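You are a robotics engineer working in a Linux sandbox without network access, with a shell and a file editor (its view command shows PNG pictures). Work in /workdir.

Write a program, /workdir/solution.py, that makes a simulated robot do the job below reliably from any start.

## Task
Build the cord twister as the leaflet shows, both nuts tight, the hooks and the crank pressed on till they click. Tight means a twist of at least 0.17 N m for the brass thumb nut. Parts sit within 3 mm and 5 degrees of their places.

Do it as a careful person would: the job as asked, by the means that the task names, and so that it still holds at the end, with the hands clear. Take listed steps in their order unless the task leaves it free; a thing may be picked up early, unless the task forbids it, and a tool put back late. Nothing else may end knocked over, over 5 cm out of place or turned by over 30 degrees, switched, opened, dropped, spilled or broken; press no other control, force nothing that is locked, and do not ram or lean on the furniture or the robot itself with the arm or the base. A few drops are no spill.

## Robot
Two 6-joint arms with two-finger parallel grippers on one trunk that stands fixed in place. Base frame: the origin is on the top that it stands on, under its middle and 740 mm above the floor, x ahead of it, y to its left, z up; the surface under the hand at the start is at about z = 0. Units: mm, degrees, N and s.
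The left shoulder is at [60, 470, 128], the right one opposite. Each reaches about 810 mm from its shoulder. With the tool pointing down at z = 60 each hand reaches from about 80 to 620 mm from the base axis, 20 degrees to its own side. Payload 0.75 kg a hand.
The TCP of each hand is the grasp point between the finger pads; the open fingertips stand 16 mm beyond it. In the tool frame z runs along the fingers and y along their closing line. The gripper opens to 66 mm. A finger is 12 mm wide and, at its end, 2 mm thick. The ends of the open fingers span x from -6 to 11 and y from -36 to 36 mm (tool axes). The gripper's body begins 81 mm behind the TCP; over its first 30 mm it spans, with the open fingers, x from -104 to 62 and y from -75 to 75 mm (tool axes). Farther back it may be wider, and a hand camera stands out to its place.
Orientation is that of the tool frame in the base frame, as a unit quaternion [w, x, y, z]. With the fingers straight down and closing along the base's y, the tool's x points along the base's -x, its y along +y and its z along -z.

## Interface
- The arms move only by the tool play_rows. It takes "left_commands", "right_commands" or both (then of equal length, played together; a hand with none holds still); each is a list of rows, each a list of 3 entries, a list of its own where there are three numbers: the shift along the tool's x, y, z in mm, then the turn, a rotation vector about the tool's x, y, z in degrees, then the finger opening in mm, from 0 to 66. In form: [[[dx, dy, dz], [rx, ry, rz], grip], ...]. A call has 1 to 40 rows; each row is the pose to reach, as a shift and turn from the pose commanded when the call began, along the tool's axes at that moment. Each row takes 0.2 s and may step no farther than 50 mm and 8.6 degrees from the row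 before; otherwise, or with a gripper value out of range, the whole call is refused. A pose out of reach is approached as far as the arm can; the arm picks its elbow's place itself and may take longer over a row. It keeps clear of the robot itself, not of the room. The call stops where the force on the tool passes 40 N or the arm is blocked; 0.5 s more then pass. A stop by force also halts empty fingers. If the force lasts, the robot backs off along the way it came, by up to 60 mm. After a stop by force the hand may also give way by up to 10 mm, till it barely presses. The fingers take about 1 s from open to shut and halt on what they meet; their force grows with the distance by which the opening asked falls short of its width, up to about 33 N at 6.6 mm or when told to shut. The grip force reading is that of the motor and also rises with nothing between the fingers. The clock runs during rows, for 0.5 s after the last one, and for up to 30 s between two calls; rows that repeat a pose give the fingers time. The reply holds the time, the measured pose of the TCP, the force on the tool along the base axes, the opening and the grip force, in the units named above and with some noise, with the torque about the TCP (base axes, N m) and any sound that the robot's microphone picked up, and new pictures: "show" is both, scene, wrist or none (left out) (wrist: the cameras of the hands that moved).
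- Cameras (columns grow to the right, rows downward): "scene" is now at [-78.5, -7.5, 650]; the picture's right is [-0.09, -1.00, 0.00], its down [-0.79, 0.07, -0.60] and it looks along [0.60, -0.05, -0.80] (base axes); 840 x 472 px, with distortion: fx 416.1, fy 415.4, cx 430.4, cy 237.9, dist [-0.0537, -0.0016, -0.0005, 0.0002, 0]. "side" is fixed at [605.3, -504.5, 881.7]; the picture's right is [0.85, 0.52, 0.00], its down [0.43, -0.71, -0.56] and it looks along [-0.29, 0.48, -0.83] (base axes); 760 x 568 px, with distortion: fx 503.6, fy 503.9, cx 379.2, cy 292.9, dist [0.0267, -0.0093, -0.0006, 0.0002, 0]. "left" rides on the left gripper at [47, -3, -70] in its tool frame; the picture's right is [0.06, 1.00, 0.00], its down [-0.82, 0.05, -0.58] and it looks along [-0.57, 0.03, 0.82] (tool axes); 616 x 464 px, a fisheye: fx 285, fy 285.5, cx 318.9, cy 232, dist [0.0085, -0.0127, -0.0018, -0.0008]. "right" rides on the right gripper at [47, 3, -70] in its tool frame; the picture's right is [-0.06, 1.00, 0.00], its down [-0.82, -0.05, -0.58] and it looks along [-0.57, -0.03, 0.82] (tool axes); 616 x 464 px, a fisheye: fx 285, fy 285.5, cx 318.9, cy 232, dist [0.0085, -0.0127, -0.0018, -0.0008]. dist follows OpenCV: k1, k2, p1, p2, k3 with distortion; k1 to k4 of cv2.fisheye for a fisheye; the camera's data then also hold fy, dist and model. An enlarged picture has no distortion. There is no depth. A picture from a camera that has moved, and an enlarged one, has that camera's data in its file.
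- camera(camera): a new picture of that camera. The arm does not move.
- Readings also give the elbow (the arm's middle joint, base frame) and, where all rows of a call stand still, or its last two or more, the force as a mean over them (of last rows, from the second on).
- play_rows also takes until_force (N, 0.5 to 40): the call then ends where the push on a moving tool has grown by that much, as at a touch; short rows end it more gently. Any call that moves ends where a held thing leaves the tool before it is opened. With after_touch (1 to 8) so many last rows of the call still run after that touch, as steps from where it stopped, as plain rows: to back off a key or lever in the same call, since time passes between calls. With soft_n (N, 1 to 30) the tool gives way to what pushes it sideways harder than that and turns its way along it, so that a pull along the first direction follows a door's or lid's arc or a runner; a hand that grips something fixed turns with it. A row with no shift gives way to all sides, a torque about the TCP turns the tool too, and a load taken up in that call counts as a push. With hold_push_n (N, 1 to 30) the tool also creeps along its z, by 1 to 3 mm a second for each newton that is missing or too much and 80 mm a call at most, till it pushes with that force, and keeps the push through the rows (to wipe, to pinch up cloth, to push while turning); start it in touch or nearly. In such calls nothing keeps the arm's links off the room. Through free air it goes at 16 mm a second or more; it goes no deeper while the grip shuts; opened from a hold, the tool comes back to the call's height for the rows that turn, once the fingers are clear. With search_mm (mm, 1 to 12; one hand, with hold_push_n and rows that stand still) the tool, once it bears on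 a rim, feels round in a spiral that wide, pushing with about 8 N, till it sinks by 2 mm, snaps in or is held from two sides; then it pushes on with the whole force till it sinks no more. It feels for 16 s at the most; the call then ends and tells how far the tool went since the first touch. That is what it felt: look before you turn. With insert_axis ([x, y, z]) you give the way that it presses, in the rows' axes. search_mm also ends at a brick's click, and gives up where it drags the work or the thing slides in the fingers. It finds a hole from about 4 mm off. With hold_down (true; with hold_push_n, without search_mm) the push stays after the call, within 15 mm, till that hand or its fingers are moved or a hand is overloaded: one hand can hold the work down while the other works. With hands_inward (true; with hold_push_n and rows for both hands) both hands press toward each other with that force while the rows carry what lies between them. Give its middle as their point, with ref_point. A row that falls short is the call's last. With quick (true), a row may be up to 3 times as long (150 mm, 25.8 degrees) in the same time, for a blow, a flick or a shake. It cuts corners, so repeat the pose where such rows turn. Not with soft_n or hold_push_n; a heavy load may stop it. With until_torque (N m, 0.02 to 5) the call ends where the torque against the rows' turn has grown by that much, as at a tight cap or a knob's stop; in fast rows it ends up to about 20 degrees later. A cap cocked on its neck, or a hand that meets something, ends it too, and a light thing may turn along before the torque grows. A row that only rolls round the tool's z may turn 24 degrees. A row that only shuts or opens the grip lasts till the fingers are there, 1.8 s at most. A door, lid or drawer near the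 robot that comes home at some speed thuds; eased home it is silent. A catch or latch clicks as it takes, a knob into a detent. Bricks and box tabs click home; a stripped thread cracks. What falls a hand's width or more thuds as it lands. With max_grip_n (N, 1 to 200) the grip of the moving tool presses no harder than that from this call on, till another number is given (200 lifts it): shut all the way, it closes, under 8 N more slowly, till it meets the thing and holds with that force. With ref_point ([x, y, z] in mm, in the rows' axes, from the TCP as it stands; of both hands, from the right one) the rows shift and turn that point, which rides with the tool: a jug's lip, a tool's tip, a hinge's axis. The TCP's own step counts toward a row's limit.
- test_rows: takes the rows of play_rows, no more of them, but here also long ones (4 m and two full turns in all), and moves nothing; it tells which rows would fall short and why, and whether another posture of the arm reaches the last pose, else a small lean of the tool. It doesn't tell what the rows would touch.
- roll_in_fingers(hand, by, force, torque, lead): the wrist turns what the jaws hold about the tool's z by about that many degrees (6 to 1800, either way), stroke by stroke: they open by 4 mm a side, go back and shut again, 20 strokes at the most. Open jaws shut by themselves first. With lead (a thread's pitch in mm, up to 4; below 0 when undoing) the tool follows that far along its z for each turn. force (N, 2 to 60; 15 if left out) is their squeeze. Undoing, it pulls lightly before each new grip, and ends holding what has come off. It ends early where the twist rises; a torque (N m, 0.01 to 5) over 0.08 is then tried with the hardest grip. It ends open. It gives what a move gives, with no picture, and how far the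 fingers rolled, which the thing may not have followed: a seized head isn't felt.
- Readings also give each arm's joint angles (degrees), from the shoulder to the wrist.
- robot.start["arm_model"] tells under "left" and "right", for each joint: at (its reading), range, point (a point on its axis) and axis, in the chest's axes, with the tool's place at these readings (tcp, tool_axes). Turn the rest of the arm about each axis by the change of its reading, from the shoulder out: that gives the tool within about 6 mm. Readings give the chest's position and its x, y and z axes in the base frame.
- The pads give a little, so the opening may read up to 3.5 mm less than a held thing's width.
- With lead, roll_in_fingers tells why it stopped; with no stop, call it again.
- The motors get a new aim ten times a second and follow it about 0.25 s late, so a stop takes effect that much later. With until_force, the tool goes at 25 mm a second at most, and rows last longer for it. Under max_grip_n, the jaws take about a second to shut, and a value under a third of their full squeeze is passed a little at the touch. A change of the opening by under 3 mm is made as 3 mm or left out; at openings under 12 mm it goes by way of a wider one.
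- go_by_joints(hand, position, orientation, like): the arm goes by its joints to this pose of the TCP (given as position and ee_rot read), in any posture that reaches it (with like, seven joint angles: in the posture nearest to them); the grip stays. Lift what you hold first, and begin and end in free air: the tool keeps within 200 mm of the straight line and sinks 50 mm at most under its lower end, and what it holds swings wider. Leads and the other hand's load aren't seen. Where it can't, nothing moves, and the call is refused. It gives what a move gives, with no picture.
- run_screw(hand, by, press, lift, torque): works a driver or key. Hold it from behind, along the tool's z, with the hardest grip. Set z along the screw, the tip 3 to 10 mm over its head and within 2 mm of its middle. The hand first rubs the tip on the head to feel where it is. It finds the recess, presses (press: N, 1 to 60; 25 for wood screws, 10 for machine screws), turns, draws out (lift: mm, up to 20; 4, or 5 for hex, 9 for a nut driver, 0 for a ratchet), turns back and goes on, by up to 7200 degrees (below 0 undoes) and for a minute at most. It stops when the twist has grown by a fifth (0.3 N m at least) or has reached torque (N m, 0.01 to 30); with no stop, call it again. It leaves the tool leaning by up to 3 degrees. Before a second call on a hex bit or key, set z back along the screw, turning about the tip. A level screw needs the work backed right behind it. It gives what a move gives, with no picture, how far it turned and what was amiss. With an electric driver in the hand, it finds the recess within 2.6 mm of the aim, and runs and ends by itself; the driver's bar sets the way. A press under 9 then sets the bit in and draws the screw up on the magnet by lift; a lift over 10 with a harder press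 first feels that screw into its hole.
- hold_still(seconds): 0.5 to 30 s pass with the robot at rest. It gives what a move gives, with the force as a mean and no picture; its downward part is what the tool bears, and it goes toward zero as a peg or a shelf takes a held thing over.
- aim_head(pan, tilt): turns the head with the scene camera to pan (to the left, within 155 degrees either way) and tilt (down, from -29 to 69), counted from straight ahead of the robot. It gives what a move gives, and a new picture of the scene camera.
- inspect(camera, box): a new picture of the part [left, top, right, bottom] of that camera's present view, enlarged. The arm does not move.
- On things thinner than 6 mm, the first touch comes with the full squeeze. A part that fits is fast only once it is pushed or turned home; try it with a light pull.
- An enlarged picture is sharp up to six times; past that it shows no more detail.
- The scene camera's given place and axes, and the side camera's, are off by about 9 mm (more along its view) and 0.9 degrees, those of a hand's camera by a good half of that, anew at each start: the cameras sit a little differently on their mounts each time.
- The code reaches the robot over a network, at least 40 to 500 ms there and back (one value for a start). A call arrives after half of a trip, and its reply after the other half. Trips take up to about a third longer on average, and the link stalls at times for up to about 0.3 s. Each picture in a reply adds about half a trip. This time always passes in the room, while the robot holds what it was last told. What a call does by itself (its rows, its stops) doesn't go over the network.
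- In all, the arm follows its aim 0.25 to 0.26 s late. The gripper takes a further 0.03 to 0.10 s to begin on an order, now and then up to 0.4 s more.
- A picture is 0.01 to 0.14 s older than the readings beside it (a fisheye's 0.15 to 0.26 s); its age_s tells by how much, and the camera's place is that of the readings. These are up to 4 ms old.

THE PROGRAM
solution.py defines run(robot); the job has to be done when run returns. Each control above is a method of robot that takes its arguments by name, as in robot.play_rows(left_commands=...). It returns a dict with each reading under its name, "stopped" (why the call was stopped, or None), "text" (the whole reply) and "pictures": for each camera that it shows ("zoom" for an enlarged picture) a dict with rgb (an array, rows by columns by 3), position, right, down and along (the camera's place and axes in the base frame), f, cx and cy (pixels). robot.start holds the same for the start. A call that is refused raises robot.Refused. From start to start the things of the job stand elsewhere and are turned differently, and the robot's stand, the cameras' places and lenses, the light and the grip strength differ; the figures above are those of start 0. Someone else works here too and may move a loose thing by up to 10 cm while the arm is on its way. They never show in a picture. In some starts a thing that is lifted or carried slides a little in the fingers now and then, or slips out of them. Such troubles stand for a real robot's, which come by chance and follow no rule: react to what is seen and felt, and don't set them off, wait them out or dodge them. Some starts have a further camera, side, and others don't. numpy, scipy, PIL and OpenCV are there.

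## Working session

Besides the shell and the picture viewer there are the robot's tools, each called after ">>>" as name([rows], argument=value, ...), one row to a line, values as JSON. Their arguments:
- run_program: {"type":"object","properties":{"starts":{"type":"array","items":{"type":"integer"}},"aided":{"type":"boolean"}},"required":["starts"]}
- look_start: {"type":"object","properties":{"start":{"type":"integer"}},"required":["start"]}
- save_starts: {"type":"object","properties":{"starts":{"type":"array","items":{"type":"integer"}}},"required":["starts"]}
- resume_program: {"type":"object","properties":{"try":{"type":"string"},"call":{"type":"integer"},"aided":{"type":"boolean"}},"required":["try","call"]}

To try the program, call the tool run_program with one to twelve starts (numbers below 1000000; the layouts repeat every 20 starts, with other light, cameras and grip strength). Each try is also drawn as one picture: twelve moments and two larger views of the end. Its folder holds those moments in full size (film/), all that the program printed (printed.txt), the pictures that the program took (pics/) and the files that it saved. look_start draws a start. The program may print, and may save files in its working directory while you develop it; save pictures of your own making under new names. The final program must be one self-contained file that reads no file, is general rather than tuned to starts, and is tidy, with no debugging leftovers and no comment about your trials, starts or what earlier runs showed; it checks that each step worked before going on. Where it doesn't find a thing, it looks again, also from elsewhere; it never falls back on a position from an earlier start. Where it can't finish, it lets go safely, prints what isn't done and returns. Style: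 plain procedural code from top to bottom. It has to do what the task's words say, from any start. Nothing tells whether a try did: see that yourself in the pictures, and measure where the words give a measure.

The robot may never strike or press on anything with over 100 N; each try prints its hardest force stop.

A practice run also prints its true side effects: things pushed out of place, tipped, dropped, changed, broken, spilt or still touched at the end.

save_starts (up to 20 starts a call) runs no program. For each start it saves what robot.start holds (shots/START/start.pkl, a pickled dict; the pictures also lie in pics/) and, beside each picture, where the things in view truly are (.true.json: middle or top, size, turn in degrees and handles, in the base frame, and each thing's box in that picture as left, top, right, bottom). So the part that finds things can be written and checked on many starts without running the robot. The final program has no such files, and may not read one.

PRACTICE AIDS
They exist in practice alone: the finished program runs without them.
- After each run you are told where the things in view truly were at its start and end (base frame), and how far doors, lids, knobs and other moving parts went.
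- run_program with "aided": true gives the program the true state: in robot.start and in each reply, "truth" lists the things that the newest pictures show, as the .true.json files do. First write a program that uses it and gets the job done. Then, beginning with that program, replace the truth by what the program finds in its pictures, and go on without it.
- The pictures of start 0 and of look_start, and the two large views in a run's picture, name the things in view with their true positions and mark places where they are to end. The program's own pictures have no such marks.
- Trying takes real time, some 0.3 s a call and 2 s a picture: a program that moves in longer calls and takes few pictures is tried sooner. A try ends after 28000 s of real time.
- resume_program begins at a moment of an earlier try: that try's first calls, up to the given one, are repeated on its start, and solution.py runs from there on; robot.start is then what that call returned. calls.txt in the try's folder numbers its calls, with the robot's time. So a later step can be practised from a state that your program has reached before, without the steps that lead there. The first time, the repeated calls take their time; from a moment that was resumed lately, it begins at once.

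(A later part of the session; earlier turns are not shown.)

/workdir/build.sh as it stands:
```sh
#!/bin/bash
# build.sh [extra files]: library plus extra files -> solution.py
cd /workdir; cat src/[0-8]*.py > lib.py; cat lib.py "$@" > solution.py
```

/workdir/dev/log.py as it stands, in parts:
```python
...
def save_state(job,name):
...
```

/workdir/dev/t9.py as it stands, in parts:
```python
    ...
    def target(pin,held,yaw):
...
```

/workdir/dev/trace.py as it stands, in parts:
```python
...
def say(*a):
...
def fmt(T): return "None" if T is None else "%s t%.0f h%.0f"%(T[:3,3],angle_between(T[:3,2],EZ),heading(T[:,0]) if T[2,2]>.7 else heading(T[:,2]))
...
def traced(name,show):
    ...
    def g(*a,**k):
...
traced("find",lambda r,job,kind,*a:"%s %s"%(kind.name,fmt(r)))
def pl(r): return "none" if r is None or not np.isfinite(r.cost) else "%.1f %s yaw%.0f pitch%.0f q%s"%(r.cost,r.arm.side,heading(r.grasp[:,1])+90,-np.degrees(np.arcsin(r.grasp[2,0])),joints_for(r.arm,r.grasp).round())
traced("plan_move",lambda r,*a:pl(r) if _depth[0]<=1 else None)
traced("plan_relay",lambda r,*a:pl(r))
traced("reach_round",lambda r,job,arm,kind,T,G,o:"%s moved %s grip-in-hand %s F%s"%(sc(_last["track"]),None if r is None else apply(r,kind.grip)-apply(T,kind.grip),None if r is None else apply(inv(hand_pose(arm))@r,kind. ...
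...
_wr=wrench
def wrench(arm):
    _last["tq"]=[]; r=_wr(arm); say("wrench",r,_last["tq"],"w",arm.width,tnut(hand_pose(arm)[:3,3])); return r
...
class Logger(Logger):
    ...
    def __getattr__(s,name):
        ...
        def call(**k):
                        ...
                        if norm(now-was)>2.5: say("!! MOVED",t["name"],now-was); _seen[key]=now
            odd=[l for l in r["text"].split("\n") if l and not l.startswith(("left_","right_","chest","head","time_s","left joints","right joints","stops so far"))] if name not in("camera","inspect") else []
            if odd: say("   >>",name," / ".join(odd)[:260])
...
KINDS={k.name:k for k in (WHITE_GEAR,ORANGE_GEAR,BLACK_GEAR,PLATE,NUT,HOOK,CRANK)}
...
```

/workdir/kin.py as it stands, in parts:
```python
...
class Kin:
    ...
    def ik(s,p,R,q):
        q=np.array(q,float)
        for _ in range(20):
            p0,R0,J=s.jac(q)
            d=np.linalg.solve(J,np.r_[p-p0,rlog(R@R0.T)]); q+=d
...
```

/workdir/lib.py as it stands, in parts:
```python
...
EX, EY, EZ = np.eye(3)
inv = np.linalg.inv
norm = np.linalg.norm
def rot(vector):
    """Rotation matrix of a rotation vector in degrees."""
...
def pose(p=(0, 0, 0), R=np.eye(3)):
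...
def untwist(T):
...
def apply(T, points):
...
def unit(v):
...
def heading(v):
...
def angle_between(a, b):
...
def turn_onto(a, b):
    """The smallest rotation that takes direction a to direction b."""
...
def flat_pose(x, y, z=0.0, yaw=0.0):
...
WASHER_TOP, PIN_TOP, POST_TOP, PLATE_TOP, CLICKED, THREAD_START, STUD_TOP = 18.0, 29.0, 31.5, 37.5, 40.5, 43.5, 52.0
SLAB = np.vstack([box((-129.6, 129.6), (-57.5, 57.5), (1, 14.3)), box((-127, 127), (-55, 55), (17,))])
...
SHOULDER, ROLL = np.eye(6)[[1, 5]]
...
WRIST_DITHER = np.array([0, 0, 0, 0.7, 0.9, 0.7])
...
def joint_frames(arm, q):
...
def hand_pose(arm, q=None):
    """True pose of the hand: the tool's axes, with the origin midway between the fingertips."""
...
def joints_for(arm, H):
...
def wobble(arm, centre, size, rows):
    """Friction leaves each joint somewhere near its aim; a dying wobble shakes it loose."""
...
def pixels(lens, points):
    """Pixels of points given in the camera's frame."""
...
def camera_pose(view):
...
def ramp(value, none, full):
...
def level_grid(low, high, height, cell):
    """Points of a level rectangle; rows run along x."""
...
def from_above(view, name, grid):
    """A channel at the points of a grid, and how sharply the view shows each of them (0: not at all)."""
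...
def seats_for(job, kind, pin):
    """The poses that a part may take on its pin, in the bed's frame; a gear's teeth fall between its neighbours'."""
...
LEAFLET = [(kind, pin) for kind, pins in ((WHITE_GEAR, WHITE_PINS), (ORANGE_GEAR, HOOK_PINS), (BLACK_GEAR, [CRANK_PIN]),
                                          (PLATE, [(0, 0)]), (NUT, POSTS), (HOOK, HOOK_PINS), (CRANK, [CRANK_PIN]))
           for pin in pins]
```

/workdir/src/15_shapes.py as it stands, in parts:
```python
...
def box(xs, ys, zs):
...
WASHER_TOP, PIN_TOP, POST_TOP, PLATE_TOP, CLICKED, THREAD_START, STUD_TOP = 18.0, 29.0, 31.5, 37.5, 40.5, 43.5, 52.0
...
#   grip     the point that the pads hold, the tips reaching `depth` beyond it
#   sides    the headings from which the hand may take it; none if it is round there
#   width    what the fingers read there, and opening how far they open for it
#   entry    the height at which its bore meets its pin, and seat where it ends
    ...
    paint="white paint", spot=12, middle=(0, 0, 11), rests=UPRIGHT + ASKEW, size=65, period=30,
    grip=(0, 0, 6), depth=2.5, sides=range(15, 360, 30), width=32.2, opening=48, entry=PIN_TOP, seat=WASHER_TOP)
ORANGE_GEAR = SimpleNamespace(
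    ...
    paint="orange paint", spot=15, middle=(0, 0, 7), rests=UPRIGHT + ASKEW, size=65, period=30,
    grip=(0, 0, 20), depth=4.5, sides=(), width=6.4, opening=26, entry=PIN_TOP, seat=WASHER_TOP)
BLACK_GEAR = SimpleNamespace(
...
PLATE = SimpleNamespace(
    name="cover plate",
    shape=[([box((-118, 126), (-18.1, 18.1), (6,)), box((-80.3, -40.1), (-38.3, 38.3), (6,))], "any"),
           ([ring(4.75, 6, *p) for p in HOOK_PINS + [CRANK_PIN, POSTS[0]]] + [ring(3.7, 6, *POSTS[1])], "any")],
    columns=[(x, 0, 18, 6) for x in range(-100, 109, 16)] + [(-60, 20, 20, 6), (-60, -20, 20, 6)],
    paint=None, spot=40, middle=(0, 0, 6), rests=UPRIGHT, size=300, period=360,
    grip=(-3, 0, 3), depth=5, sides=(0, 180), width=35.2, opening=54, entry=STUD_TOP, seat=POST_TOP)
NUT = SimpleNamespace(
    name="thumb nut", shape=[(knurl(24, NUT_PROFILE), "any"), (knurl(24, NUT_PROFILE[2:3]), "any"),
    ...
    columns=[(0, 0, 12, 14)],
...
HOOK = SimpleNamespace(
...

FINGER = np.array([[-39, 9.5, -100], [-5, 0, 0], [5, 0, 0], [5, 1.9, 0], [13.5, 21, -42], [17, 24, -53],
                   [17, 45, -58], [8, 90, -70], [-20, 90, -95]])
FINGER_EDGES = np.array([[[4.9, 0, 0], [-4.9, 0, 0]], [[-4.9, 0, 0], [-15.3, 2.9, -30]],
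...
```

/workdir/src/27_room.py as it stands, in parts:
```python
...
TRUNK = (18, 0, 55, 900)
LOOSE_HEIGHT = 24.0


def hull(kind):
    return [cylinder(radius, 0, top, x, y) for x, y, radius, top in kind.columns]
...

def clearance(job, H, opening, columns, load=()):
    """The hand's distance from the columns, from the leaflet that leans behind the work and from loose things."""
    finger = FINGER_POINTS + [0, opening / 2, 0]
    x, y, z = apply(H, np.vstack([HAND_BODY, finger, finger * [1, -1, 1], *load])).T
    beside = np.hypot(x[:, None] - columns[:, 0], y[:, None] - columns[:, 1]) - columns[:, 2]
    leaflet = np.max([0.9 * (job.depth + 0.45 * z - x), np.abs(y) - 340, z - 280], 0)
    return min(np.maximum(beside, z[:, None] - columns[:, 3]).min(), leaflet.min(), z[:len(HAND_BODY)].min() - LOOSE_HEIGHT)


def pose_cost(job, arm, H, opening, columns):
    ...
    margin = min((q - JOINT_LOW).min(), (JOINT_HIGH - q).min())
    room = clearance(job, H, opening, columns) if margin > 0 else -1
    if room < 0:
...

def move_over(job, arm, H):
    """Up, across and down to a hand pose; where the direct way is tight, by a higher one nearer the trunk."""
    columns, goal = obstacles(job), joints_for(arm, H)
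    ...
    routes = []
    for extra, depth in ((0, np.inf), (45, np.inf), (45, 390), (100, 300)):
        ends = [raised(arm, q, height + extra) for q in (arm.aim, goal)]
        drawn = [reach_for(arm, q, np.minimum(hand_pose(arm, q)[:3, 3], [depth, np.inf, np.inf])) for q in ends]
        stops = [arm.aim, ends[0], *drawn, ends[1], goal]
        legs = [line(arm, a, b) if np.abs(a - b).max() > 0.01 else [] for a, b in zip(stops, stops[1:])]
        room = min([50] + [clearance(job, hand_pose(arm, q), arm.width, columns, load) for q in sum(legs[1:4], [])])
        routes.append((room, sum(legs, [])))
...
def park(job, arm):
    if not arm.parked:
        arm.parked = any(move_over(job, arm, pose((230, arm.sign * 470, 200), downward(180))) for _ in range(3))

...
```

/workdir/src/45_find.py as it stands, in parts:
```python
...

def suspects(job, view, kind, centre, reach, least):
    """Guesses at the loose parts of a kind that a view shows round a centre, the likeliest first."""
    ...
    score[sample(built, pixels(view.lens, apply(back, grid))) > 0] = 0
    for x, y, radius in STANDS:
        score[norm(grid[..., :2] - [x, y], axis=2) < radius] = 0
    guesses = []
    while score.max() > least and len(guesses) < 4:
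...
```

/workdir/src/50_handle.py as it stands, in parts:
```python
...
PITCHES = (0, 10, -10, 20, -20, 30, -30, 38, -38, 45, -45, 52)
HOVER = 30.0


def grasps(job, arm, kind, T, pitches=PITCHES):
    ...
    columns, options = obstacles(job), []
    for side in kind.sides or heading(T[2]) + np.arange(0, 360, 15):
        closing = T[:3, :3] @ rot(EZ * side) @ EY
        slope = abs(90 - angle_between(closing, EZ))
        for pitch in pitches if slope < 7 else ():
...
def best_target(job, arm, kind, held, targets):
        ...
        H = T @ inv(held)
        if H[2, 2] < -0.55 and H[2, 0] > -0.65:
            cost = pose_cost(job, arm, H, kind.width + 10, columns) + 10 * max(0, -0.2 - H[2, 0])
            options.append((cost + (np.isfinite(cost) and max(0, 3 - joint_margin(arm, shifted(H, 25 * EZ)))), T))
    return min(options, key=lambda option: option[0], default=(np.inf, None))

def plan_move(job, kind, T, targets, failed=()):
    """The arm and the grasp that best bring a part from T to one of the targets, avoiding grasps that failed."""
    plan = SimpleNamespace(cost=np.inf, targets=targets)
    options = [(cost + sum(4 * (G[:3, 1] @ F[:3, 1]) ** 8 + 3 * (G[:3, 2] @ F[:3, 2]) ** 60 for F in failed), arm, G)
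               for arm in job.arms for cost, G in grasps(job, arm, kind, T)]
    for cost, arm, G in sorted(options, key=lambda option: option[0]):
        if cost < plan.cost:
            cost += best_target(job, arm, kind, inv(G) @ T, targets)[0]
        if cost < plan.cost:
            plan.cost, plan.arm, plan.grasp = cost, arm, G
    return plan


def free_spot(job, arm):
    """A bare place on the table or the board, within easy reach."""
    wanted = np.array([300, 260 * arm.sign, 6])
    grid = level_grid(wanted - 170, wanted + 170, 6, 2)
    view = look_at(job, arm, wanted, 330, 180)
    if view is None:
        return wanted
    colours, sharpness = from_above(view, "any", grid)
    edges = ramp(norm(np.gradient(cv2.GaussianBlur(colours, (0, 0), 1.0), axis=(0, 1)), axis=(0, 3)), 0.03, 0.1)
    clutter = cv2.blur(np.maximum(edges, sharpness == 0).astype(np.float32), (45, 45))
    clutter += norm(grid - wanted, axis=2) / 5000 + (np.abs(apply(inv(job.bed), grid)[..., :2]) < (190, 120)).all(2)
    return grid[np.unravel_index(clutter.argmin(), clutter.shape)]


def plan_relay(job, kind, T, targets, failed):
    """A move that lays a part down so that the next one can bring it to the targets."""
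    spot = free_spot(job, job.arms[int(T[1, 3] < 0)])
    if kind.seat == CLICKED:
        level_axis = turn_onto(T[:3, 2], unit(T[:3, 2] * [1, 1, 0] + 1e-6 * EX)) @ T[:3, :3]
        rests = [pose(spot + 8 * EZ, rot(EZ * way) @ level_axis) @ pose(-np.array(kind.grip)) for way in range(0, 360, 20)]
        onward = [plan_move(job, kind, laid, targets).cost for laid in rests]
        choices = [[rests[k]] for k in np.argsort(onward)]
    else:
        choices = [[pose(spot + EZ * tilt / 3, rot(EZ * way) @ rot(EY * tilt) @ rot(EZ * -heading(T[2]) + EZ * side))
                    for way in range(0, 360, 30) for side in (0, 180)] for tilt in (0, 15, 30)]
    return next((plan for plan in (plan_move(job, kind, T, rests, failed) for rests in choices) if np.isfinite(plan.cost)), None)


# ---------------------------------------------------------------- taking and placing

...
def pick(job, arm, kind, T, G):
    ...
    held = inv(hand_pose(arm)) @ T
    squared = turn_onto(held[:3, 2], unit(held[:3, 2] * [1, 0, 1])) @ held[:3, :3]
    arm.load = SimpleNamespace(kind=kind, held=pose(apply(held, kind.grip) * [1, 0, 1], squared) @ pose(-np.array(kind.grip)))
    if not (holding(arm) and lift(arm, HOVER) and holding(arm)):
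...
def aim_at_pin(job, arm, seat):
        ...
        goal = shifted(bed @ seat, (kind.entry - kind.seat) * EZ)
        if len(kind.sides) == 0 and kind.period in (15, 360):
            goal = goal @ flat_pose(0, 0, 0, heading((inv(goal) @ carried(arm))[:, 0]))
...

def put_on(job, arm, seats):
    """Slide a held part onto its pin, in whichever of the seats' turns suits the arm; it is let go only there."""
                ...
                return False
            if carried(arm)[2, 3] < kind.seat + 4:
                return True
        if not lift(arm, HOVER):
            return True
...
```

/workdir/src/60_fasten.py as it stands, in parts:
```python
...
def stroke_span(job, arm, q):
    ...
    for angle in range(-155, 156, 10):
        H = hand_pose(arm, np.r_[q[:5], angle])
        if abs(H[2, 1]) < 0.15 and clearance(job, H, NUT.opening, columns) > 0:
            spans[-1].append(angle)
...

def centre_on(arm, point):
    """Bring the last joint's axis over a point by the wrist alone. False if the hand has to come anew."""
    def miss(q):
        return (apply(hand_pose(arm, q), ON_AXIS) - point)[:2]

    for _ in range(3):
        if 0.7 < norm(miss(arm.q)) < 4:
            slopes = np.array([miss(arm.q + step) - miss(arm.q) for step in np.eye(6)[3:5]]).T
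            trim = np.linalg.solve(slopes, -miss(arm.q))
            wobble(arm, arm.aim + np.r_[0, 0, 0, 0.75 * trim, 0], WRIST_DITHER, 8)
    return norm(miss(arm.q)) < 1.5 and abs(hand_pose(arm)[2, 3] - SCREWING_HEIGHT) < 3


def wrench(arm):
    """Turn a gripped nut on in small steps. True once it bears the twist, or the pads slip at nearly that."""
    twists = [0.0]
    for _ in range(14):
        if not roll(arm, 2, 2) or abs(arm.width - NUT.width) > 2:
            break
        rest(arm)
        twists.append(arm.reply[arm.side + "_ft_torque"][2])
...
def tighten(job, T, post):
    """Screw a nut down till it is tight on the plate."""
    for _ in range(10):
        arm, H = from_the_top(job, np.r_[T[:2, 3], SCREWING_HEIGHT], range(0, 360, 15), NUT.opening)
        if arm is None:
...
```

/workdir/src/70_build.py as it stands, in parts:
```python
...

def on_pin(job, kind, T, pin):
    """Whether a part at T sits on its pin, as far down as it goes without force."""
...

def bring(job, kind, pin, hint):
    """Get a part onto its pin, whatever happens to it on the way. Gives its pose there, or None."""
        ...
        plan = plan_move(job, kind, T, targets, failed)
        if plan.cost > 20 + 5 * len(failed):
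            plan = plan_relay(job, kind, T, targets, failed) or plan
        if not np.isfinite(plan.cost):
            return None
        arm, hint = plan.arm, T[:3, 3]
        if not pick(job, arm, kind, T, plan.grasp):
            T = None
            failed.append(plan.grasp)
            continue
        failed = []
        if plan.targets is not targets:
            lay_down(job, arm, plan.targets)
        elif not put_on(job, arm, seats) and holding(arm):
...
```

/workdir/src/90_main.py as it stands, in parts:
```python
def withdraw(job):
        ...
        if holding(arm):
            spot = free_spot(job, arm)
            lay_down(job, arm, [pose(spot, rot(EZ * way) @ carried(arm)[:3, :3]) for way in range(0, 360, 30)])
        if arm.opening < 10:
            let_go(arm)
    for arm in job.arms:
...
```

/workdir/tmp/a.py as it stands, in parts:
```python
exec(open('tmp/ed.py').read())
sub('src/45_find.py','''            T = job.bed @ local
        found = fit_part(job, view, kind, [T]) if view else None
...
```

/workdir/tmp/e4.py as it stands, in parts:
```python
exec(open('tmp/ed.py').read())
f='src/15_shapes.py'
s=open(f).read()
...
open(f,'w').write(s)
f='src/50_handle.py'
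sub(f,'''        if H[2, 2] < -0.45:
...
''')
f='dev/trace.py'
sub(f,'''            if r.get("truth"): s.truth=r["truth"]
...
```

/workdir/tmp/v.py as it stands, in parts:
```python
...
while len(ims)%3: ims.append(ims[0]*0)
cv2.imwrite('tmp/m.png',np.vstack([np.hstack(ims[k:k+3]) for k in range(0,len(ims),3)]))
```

```bash
cd /workdir && cp -r src src_032 && cat tmp/ed.py && cat > tmp/e1.py <<'E'
exec(open('tmp/ed.py').read())
# ---- shapes
f='src/15_shapes.py'
sub(f,'''#   sides    the headings from which the hand may take it; none if it is round there
''','''#   lines    the directions in which the fingers may close on it; none if it is round there
''')
sub(f,'sides=range(15, 360, 30), width=32.2, opening=48, entry=PIN_TOP, seat=WASHER_TOP)',
 'lines=[rot(EZ * way) @ EY for way in range(15, 360, 30)], width=32.2, opening=48,\n    entry=PIN_TOP, seat=WASHER_TOP)')
sub(f,'sides=(0, 180)','lines=[EY, -EY]')
s=open(f).read().replace('sides=()','lines=[]'); open(f,'w').write(s)
sub(f,'''
FINGER = np.array''','''
# A hook or the crank that lies against something can still be taken by its ends and laid elsewhere.
ENDWISE = {kind.name: SimpleNamespace(**dict(vars(kind), grip=(0, 0, length / 2), depth=5, lines=[EZ, -EZ],
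                                             width=length - 1.4, opening=length + 12))
           for kind, length in ((HOOK, 38.6), (CRANK, 20))}

FINGER = np.array''')
# ---- room
f='src/27_room.py'
sub(f,'''LOOSE_HEIGHT = 24.0
''','''LOOSE_HEIGHT = 24.0
WALLS = 575.0  # the arms' stands reach this far to the sides, and a wall may be right behind them
UPPER_ARM = box((-40, 40), (-35, 35), (320,))
''')
sub(f,'''def clearance(job, H, opening, columns, load=()):
    """The hand's distance from the columns, from the leaflet that leans behind the work and from loose things."""
    finger = FINGER_POINTS + [0, opening / 2, 0]
    x, y, z = apply(H, np.vstack([HAND_BODY, finger, finger * [1, -1, 1], *load])).T
''','''def clearance(job, arm, q, opening, columns, load=()):
    """The arm's distance from the columns, the leaflet that leans behind the work, loose things and the walls."""
    finger = FINGER_POINTS + [0, opening / 2, 0]
    x, y, z = apply(hand_pose(arm, q), np.vstack([HAND_BODY, finger, finger * [1, -1, 1], *load])).T
    elbow = apply(joint_frames(arm, q[:2])[1], arm.points[1] + UPPER_ARM)
''')
sub(f,'''    return min(np.maximum(beside, z[:, None] - columns[:, 3]).min(), leaflet.min(), z[:len(HAND_BODY)].min() - LOOSE_HEIGHT)
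''','''    return min(np.maximum(beside, z[:, None] - columns[:, 3]).min(), leaflet.min(),
               z[:len(HAND_BODY)].min() - LOOSE_HEIGHT, WALLS - np.abs(np.r_[y, elbow[:, 1]]).max())
''')
sub(f,'clearance(job, H, opening, columns) if margin','clearance(job, arm, q, opening, columns) if margin')
sub(f,'where the direct way is tight, by a higher one nearer the trunk.','where the direct way is tight, by a higher one over the middle of the table.')
sub(f,'''    for extra, depth in ((0, np.inf), (45, np.inf), (45, 390), (100, 300)):''','''    for extra, near, far in ((0, 0, 900), (45, 0, 900), (45, 330, 390), (100, 300, 300)):''')
sub(f,'''np.minimum(hand_pose(arm, q)[:3, 3], [depth, np.inf, np.inf])''','''np.clip(hand_pose(arm, q)[:3, 3], [near, -900, 0], [far, 900, 900])''')
sub(f,'clearance(job, hand_pose(arm, q), arm.width, columns, load)','clearance(job, arm, q, arm.width, columns, load)')
sub(f,'pose((230, arm.sign * 470, 200)','pose((290, arm.sign * 450, 200)')
# ---- handle
f='src/50_handle.py'
sub(f,'''    for side in kind.sides or heading(T[2]) + np.arange(0, 360, 15):
        closing = T[:3, :3] @ rot(EZ * side) @ EY
''','''    lines = kind.lines or [rot(EZ * way) @ EY for way in heading(T[2]) + np.arange(0, 360, 15)]
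    for closing in np.array(lines) @ T[:3, :3].T:
''')
sub(f,'''        if H[2, 2] < -0.55 and H[2, 0] > -0.65:
            cost = pose_cost(job, arm, H, kind.width + 10, columns) + 10 * max(0, -0.2 - H[2, 0])
''','''        if H[2, 2] < -0.45 and H[2, 0] > -0.72:
            slant = 10 * max(0, -0.2 - H[2, 0]) + 100 * max(0, 0.6 + H[2, 2], -0.62 - H[2, 0])
            cost = pose_cost(job, arm, H, kind.width + 10, columns) + slant
''')
s=open(f).read(); a=s.index('def plan_move'); b=s.index('# ---------------------------------------------------------------- taking')
s=s[:a]+'''def plan_move(job, kind, T, targets, failed=()):
    """The arm and the grasp that best bring a part from T to one of the targets, avoiding grasps that failed."""
    def distrust(G):
        return sum(15 * (G[:3, 1] @ F[:3, 1]) ** 8 + 3 * (G[:3, 2] @ F[:3, 2]) ** 60
                   for F in failed if norm(G[:3, 3] - F[:3, 3]) < 20)

    plan = SimpleNamespace(cost=np.inf, kind=kind, targets=targets)
    options = [(cost + distrust(G), arm, G) for arm in job.arms for cost, G in grasps(job, arm, kind, T)]
    for cost, arm, G in sorted(options, key=lambda option: option[0]):
        if cost < plan.cost:
            cost += best_target(job, arm, kind, inv(G) @ T, targets)[0]
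        if cost < plan.cost:
            plan.cost, plan.arm, plan.grasp = cost, arm, G
    return plan


def free_spots(job, arm):
    """Bare places on the table or the board on an arm's side, the barest and handiest first."""
    middle = np.array([280, 190 * arm.sign, 6])
    grid = level_grid(middle - 200, middle + 170, 6, 2)
    view = look_at(job, arm, middle, 330, 180)
    if view is None:
        return []
    colours, sharpness = from_above(view, "any", grid)
    edges = ramp(norm(np.gradient(cv2.GaussianBlur(colours, (0, 0), 1.0), axis=(0, 1)), axis=(0, 3)), 0.03, 0.1)
    taken = (sharpness == 0) | on_stands(grid) | (np.abs(apply(inv(job.bed), grid)[..., :2]) < (160, 90)).all(2)
    clutter = cv2.blur(np.maximum(edges, taken).astype(np.float32), (41, 41)) + norm(grid - middle, axis=2) / 8000
    spots = []
    while len(spots) < 6 and (not spots or clutter.min() < 0.15):
        spots.append(grid[np.unravel_index(clutter.argmin(), clutter.shape)])
        clutter[norm(grid - spots[-1], axis=2) < 60] = 1
    return spots


def ways_down(kind, T, spot):
    """Ways to lay a part down at a spot: the pose in which it settles, and those in which it may be let go."""
    if kind.seat == CLICKED:
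        level_axis = turn_onto(T[:3, 2], unit(T[:3, 2] * [1, 1, 0] + 1e-6 * EX)) @ T[:3, :3]
        rests = [pose(spot + 8 * EZ, rot(EZ * way) @ level_axis) @ pose(-np.array(kind.grip)) for way in range(0, 360, 20)]
        return [(laid, [laid]) for laid in rests]
    return [(pose(spot), [pose(spot + EZ * tilt / 3, rot(EZ * way) @ rot(EY * tilt) @ rot(EZ * (side - heading(T[2]))))
                          for way in range(0, 360, 30) for side in (0, 180)]) for tilt in (0, 15, 30)]


def plan_relay(job, kind, T, targets, failed):
    """The best move that lays a part down for another one to bring it to the targets, with the cost of both."""
    best = SimpleNamespace(cost=np.inf)
    for spot in free_spots(job, job.arms[int(T[1, 3] < 0)]):
        for settled, rests in ways_down(kind, T, spot):
            onward = plan_move(job, kind, settled, targets).cost + angle_between(settled[:3, 2], rests[0][:3, 2]) / 3
            for hold, more in ((kind, 0), (ENDWISE.get(kind.name), 3)):
                if hold and onward < best.cost:
                    plan = plan_move(job, hold, T, rests, failed)
                    plan.cost += onward + more
                    best = min(best, plan, key=lambda option: option.cost)
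        if best.cost < EASY + 5:
            break
    return best


'''+s[b:]
open(f,'w').write(s)
sub(f,'HOVER = 30.0\n','HOVER = 30.0\nEASY = 20.0  # the cost up to which a move is made without looking for a way round\n')
sub(f,'''    squared = turn_onto(held[:3, 2], unit(held[:3, 2] * [1, 0, 1])) @ held[:3, :3]
''','''    closing = held[1, :3] * (EZ if abs(held[1, 2]) > 0.7 else 1 - EZ)
    squared = turn_onto(held[:3, :3] @ unit(closing), EY) @ held[:3, :3]
''')
sub(f,'if len(kind.sides) == 0 and kind.period in (15, 360):','if kind.seat > POST_TOP:')
sub(f,'''            if carried(arm)[2, 3] < kind.seat + 4:
                return True
''','''            if on_pin(job, kind, carried(arm), seat[:2, 3], 5):
                return True
''')
sub(f,'''def put_on(job, arm, seats):''','''def on_pin(job, kind, T, pin, within=3.5):
    """Whether a part at T sits on its pin, as far down as it goes without force."""
    local = inv(job.bed) @ T
    highest = kind.entry - 3.5 if kind.seat > POST_TOP else kind.seat + 4.2
    return (norm(local[:2, 3] - pin) < within and local[2, 3] < highest and angle_between(local[:3, 2], EZ) < 3 * within
            and (kind is not PLATE or abs(heading(local[:, 0])) < 3))


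def put_on(job, arm, seats):''')
# ---- find
f='src/45_find.py'
sub(f,'''    for x, y, radius in STANDS:
        score[norm(grid[..., :2] - [x, y], axis=2) < radius] = 0
''','''    score[on_stands(grid)] = 0
''')
sub(f,'''def suspects(''','''def on_stands(grid):
    return np.any([norm(grid[..., :2] - [x, y], axis=2) < radius for x, y, radius in STANDS], 0)


def suspects(''')
# ---- build
f='src/70_build.py'
s=open(f).read(); a=s.index('def on_pin'); b=s.index('def bring'); s=s[:a]+s[b:]; open(f,'w').write(s)
sub(f,'''        if plan.cost > 20 + 5 * len(failed):
            plan = plan_relay(job, kind, T, targets, failed) or plan
''','''        if plan.cost > EASY:
            plan = min(plan, plan_relay(job, kind, T, targets, failed), key=lambda option: option.cost)
''')
sub(f,'''        if not pick(job, arm, kind, T, plan.grasp):
            T = None
            failed.append(plan.grasp)
            continue
        failed = []
''','''        failed.append(plan.grasp)
        if not pick(job, arm, plan.kind, T, plan.grasp):
            T = None
            continue
''')
s=open(f).read().replace('failed','tried'); open(f,'w').write(s)
f='src/50_handle.py'
s=open(f).read().replace('avoiding grasps that failed','avoiding grasps tried before').replace('failed','tried'); open(f,'w').write(s)
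# ---- fasten
f='src/60_fasten.py'
sub(f,'''        H = hand_pose(arm, np.r_[q[:5], angle])
        if abs(H[2, 1]) < 0.15 and clearance(job, H, NUT.opening, columns) > 0:''','''        turned = np.r_[q[:5], angle]
        if abs(hand_pose(arm, turned)[2, 1]) < 0.15 and clearance(job, arm, turned, NUT.opening, columns) > 0:''')
s=open(f).read(); a=s.index('def centre_on'); b=s.index('def wrench')
s=s[:a]+'''def centre_on(arm, point):
    """Bring the last joint's axis over a nut's middle, the fingertips low on its knurl but clear of the plate.
    False if the hand has to come anew."""
    def miss(q):
        H = hand_pose(arm, q)
        return np.r_[(apply(H, ON_AXIS) - point)[:2], H[2, 3] - SCREWING_HEIGHT]

    def off_height():
        return not SCREWING_HEIGHT - 3.5 < hand_pose(arm)[2, 3] < max(SCREWING_HEIGHT + 2.5, point[2])

    for _ in range(4):
        if norm(miss(arm.q)[:2]) < 4 and (off_height() or norm(miss(arm.q)[:2]) > 0.7):
            steps = np.eye(6)[[1, 3, 4] if off_height() else [3, 4]]
            slopes = np.array([miss(arm.q + step) - miss(arm.q) for step in steps]).T[:len(steps)]
            trim = np.linalg.solve(slopes, -miss(arm.q)[:len(steps)]) @ steps
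            wobble(arm, arm.aim + 0.75 * trim, WRIST_DITHER - 0.7 * SHOULDER * off_height(), 8)
    return norm(miss(arm.q)[:2]) < 1.5 and not off_height()


'''+s[b:]; open(f,'w').write(s)
sub(f,'''    for _ in range(10):
        arm, H = from_the_top(job, np.r_''','''    for _ in range(20):
        arm, H = from_the_top(job, np.r_''')
f='src/90_main.py'
sub(f,'''            spot = free_spot(job, arm)
            lay_down(job, arm, [pose(spot, rot(EZ * way) @ carried(arm)[:3, :3]) for way in range(0, 360, 30)])
''','''            lay_down(job, arm, [pose(spot, rot(EZ * way) @ carried(arm)[:3, :3])
                                for spot in free_spots(job, arm) for way in range(0, 360, 30)])
''')
f='dev/trace.py'
sub(f,'''"%.1f %s yaw%.0f pitch%.0f q%s"%(r.cost,''','''"%s%.1f %s yaw%.0f pitch%.0f q%s"%("ENDS " if r.kind in ENDWISE.values() else "",r.cost,''') if False else None
sub(f,'''"%.1f %s yaw%.0f pitch%.0f q%s"%(r.cost,''','''"%s%.1f %s yaw%.0f pitch%.0f q%s"%("ENDS " if r.kind.grip!=KINDS[r.kind.name].grip else "",r.cost,''')
sub(f,'''traced("plan_relay",lambda r,*a:pl(r))''','''traced("plan_relay",lambda r,*a:pl(r)+(" to "+fmt(r.targets[0]) if np.isfinite(r.cost) else ""))
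traced("free_spots",lambda r,*a:[s[:2].tolist() for s in r])''')
sub(f,'''"head","time_s","left joints","right joints","stops so far"))]''','''"head","time_s","left joints","right joints","stops so far")) and "stops so far" not in l]''')
E
python3 tmp/e1.py && ./build.sh dev/log.py dev/trace.py dev/t14.py && grep -n "sides" src/*.py; cat tmp/data.py; cat tmp/dbg.py | head -30
```

```text
def sub(f,a,b):
    s=open(f).read(); assert s.count(a)==1,(f,a,s.count(a)); open(f,'w').write(s.replace(a,b))
src/27_room.py:7:WALLS = 575.0  # the arms' stands reach this far to the sides, and a wall may be right behind them
from dbg import *
import pickle,json,glob,os
def rundir(k): return f'runs/020_start1' if k==1 else f'runs/021_start{k}' if k<=10 else f'runs/022_start{k}'
def load(k):
    job=pickle.load(open(rundir(k)+'/s1.pkl','rb')); A={a.side:a for a in job.arms}; out=[]
    for d in pickle.load(open(rundir(k)+'/data.pkl','rb')):
        a=A[d['side']]; a.q=d['q']; a.width=d['width']; v=make_view(a,d['pic']); v.tag=d['tag']; v.truth=d['truth']; v.name=d.get('name'); v.centre=d.get('centre')
        v.zoom=enlarged(v,d['zoom']) if d.get('zoom') else None; out.append(v)
    return job,out
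def calviews(k):
    job=pickle.load(open(rundir(k)+'/s1.pkl','rb')); A={a.side:a for a in job.arms}; out=[]
    for f in sorted(glob.glob(rundir(k)+'/pics/*.png')):
        n=os.path.basename(f)[:-4]
        if n[4:] not in A or n[:3]=='000': continue
        a=A[n[4:]]; p=json.load(open(f[:-4]+'.json')); p['rgb']=cv2.imread(f)[...,::-1]
        a.q=inverse(a,given_camera_pose(p)@inv(a.given_mount)); a.width=66
        v=make_view(a,p); v.name=n; out.append(v)
    return job,out[:18]cat: tmp/dbg.py: No such file or directory
```

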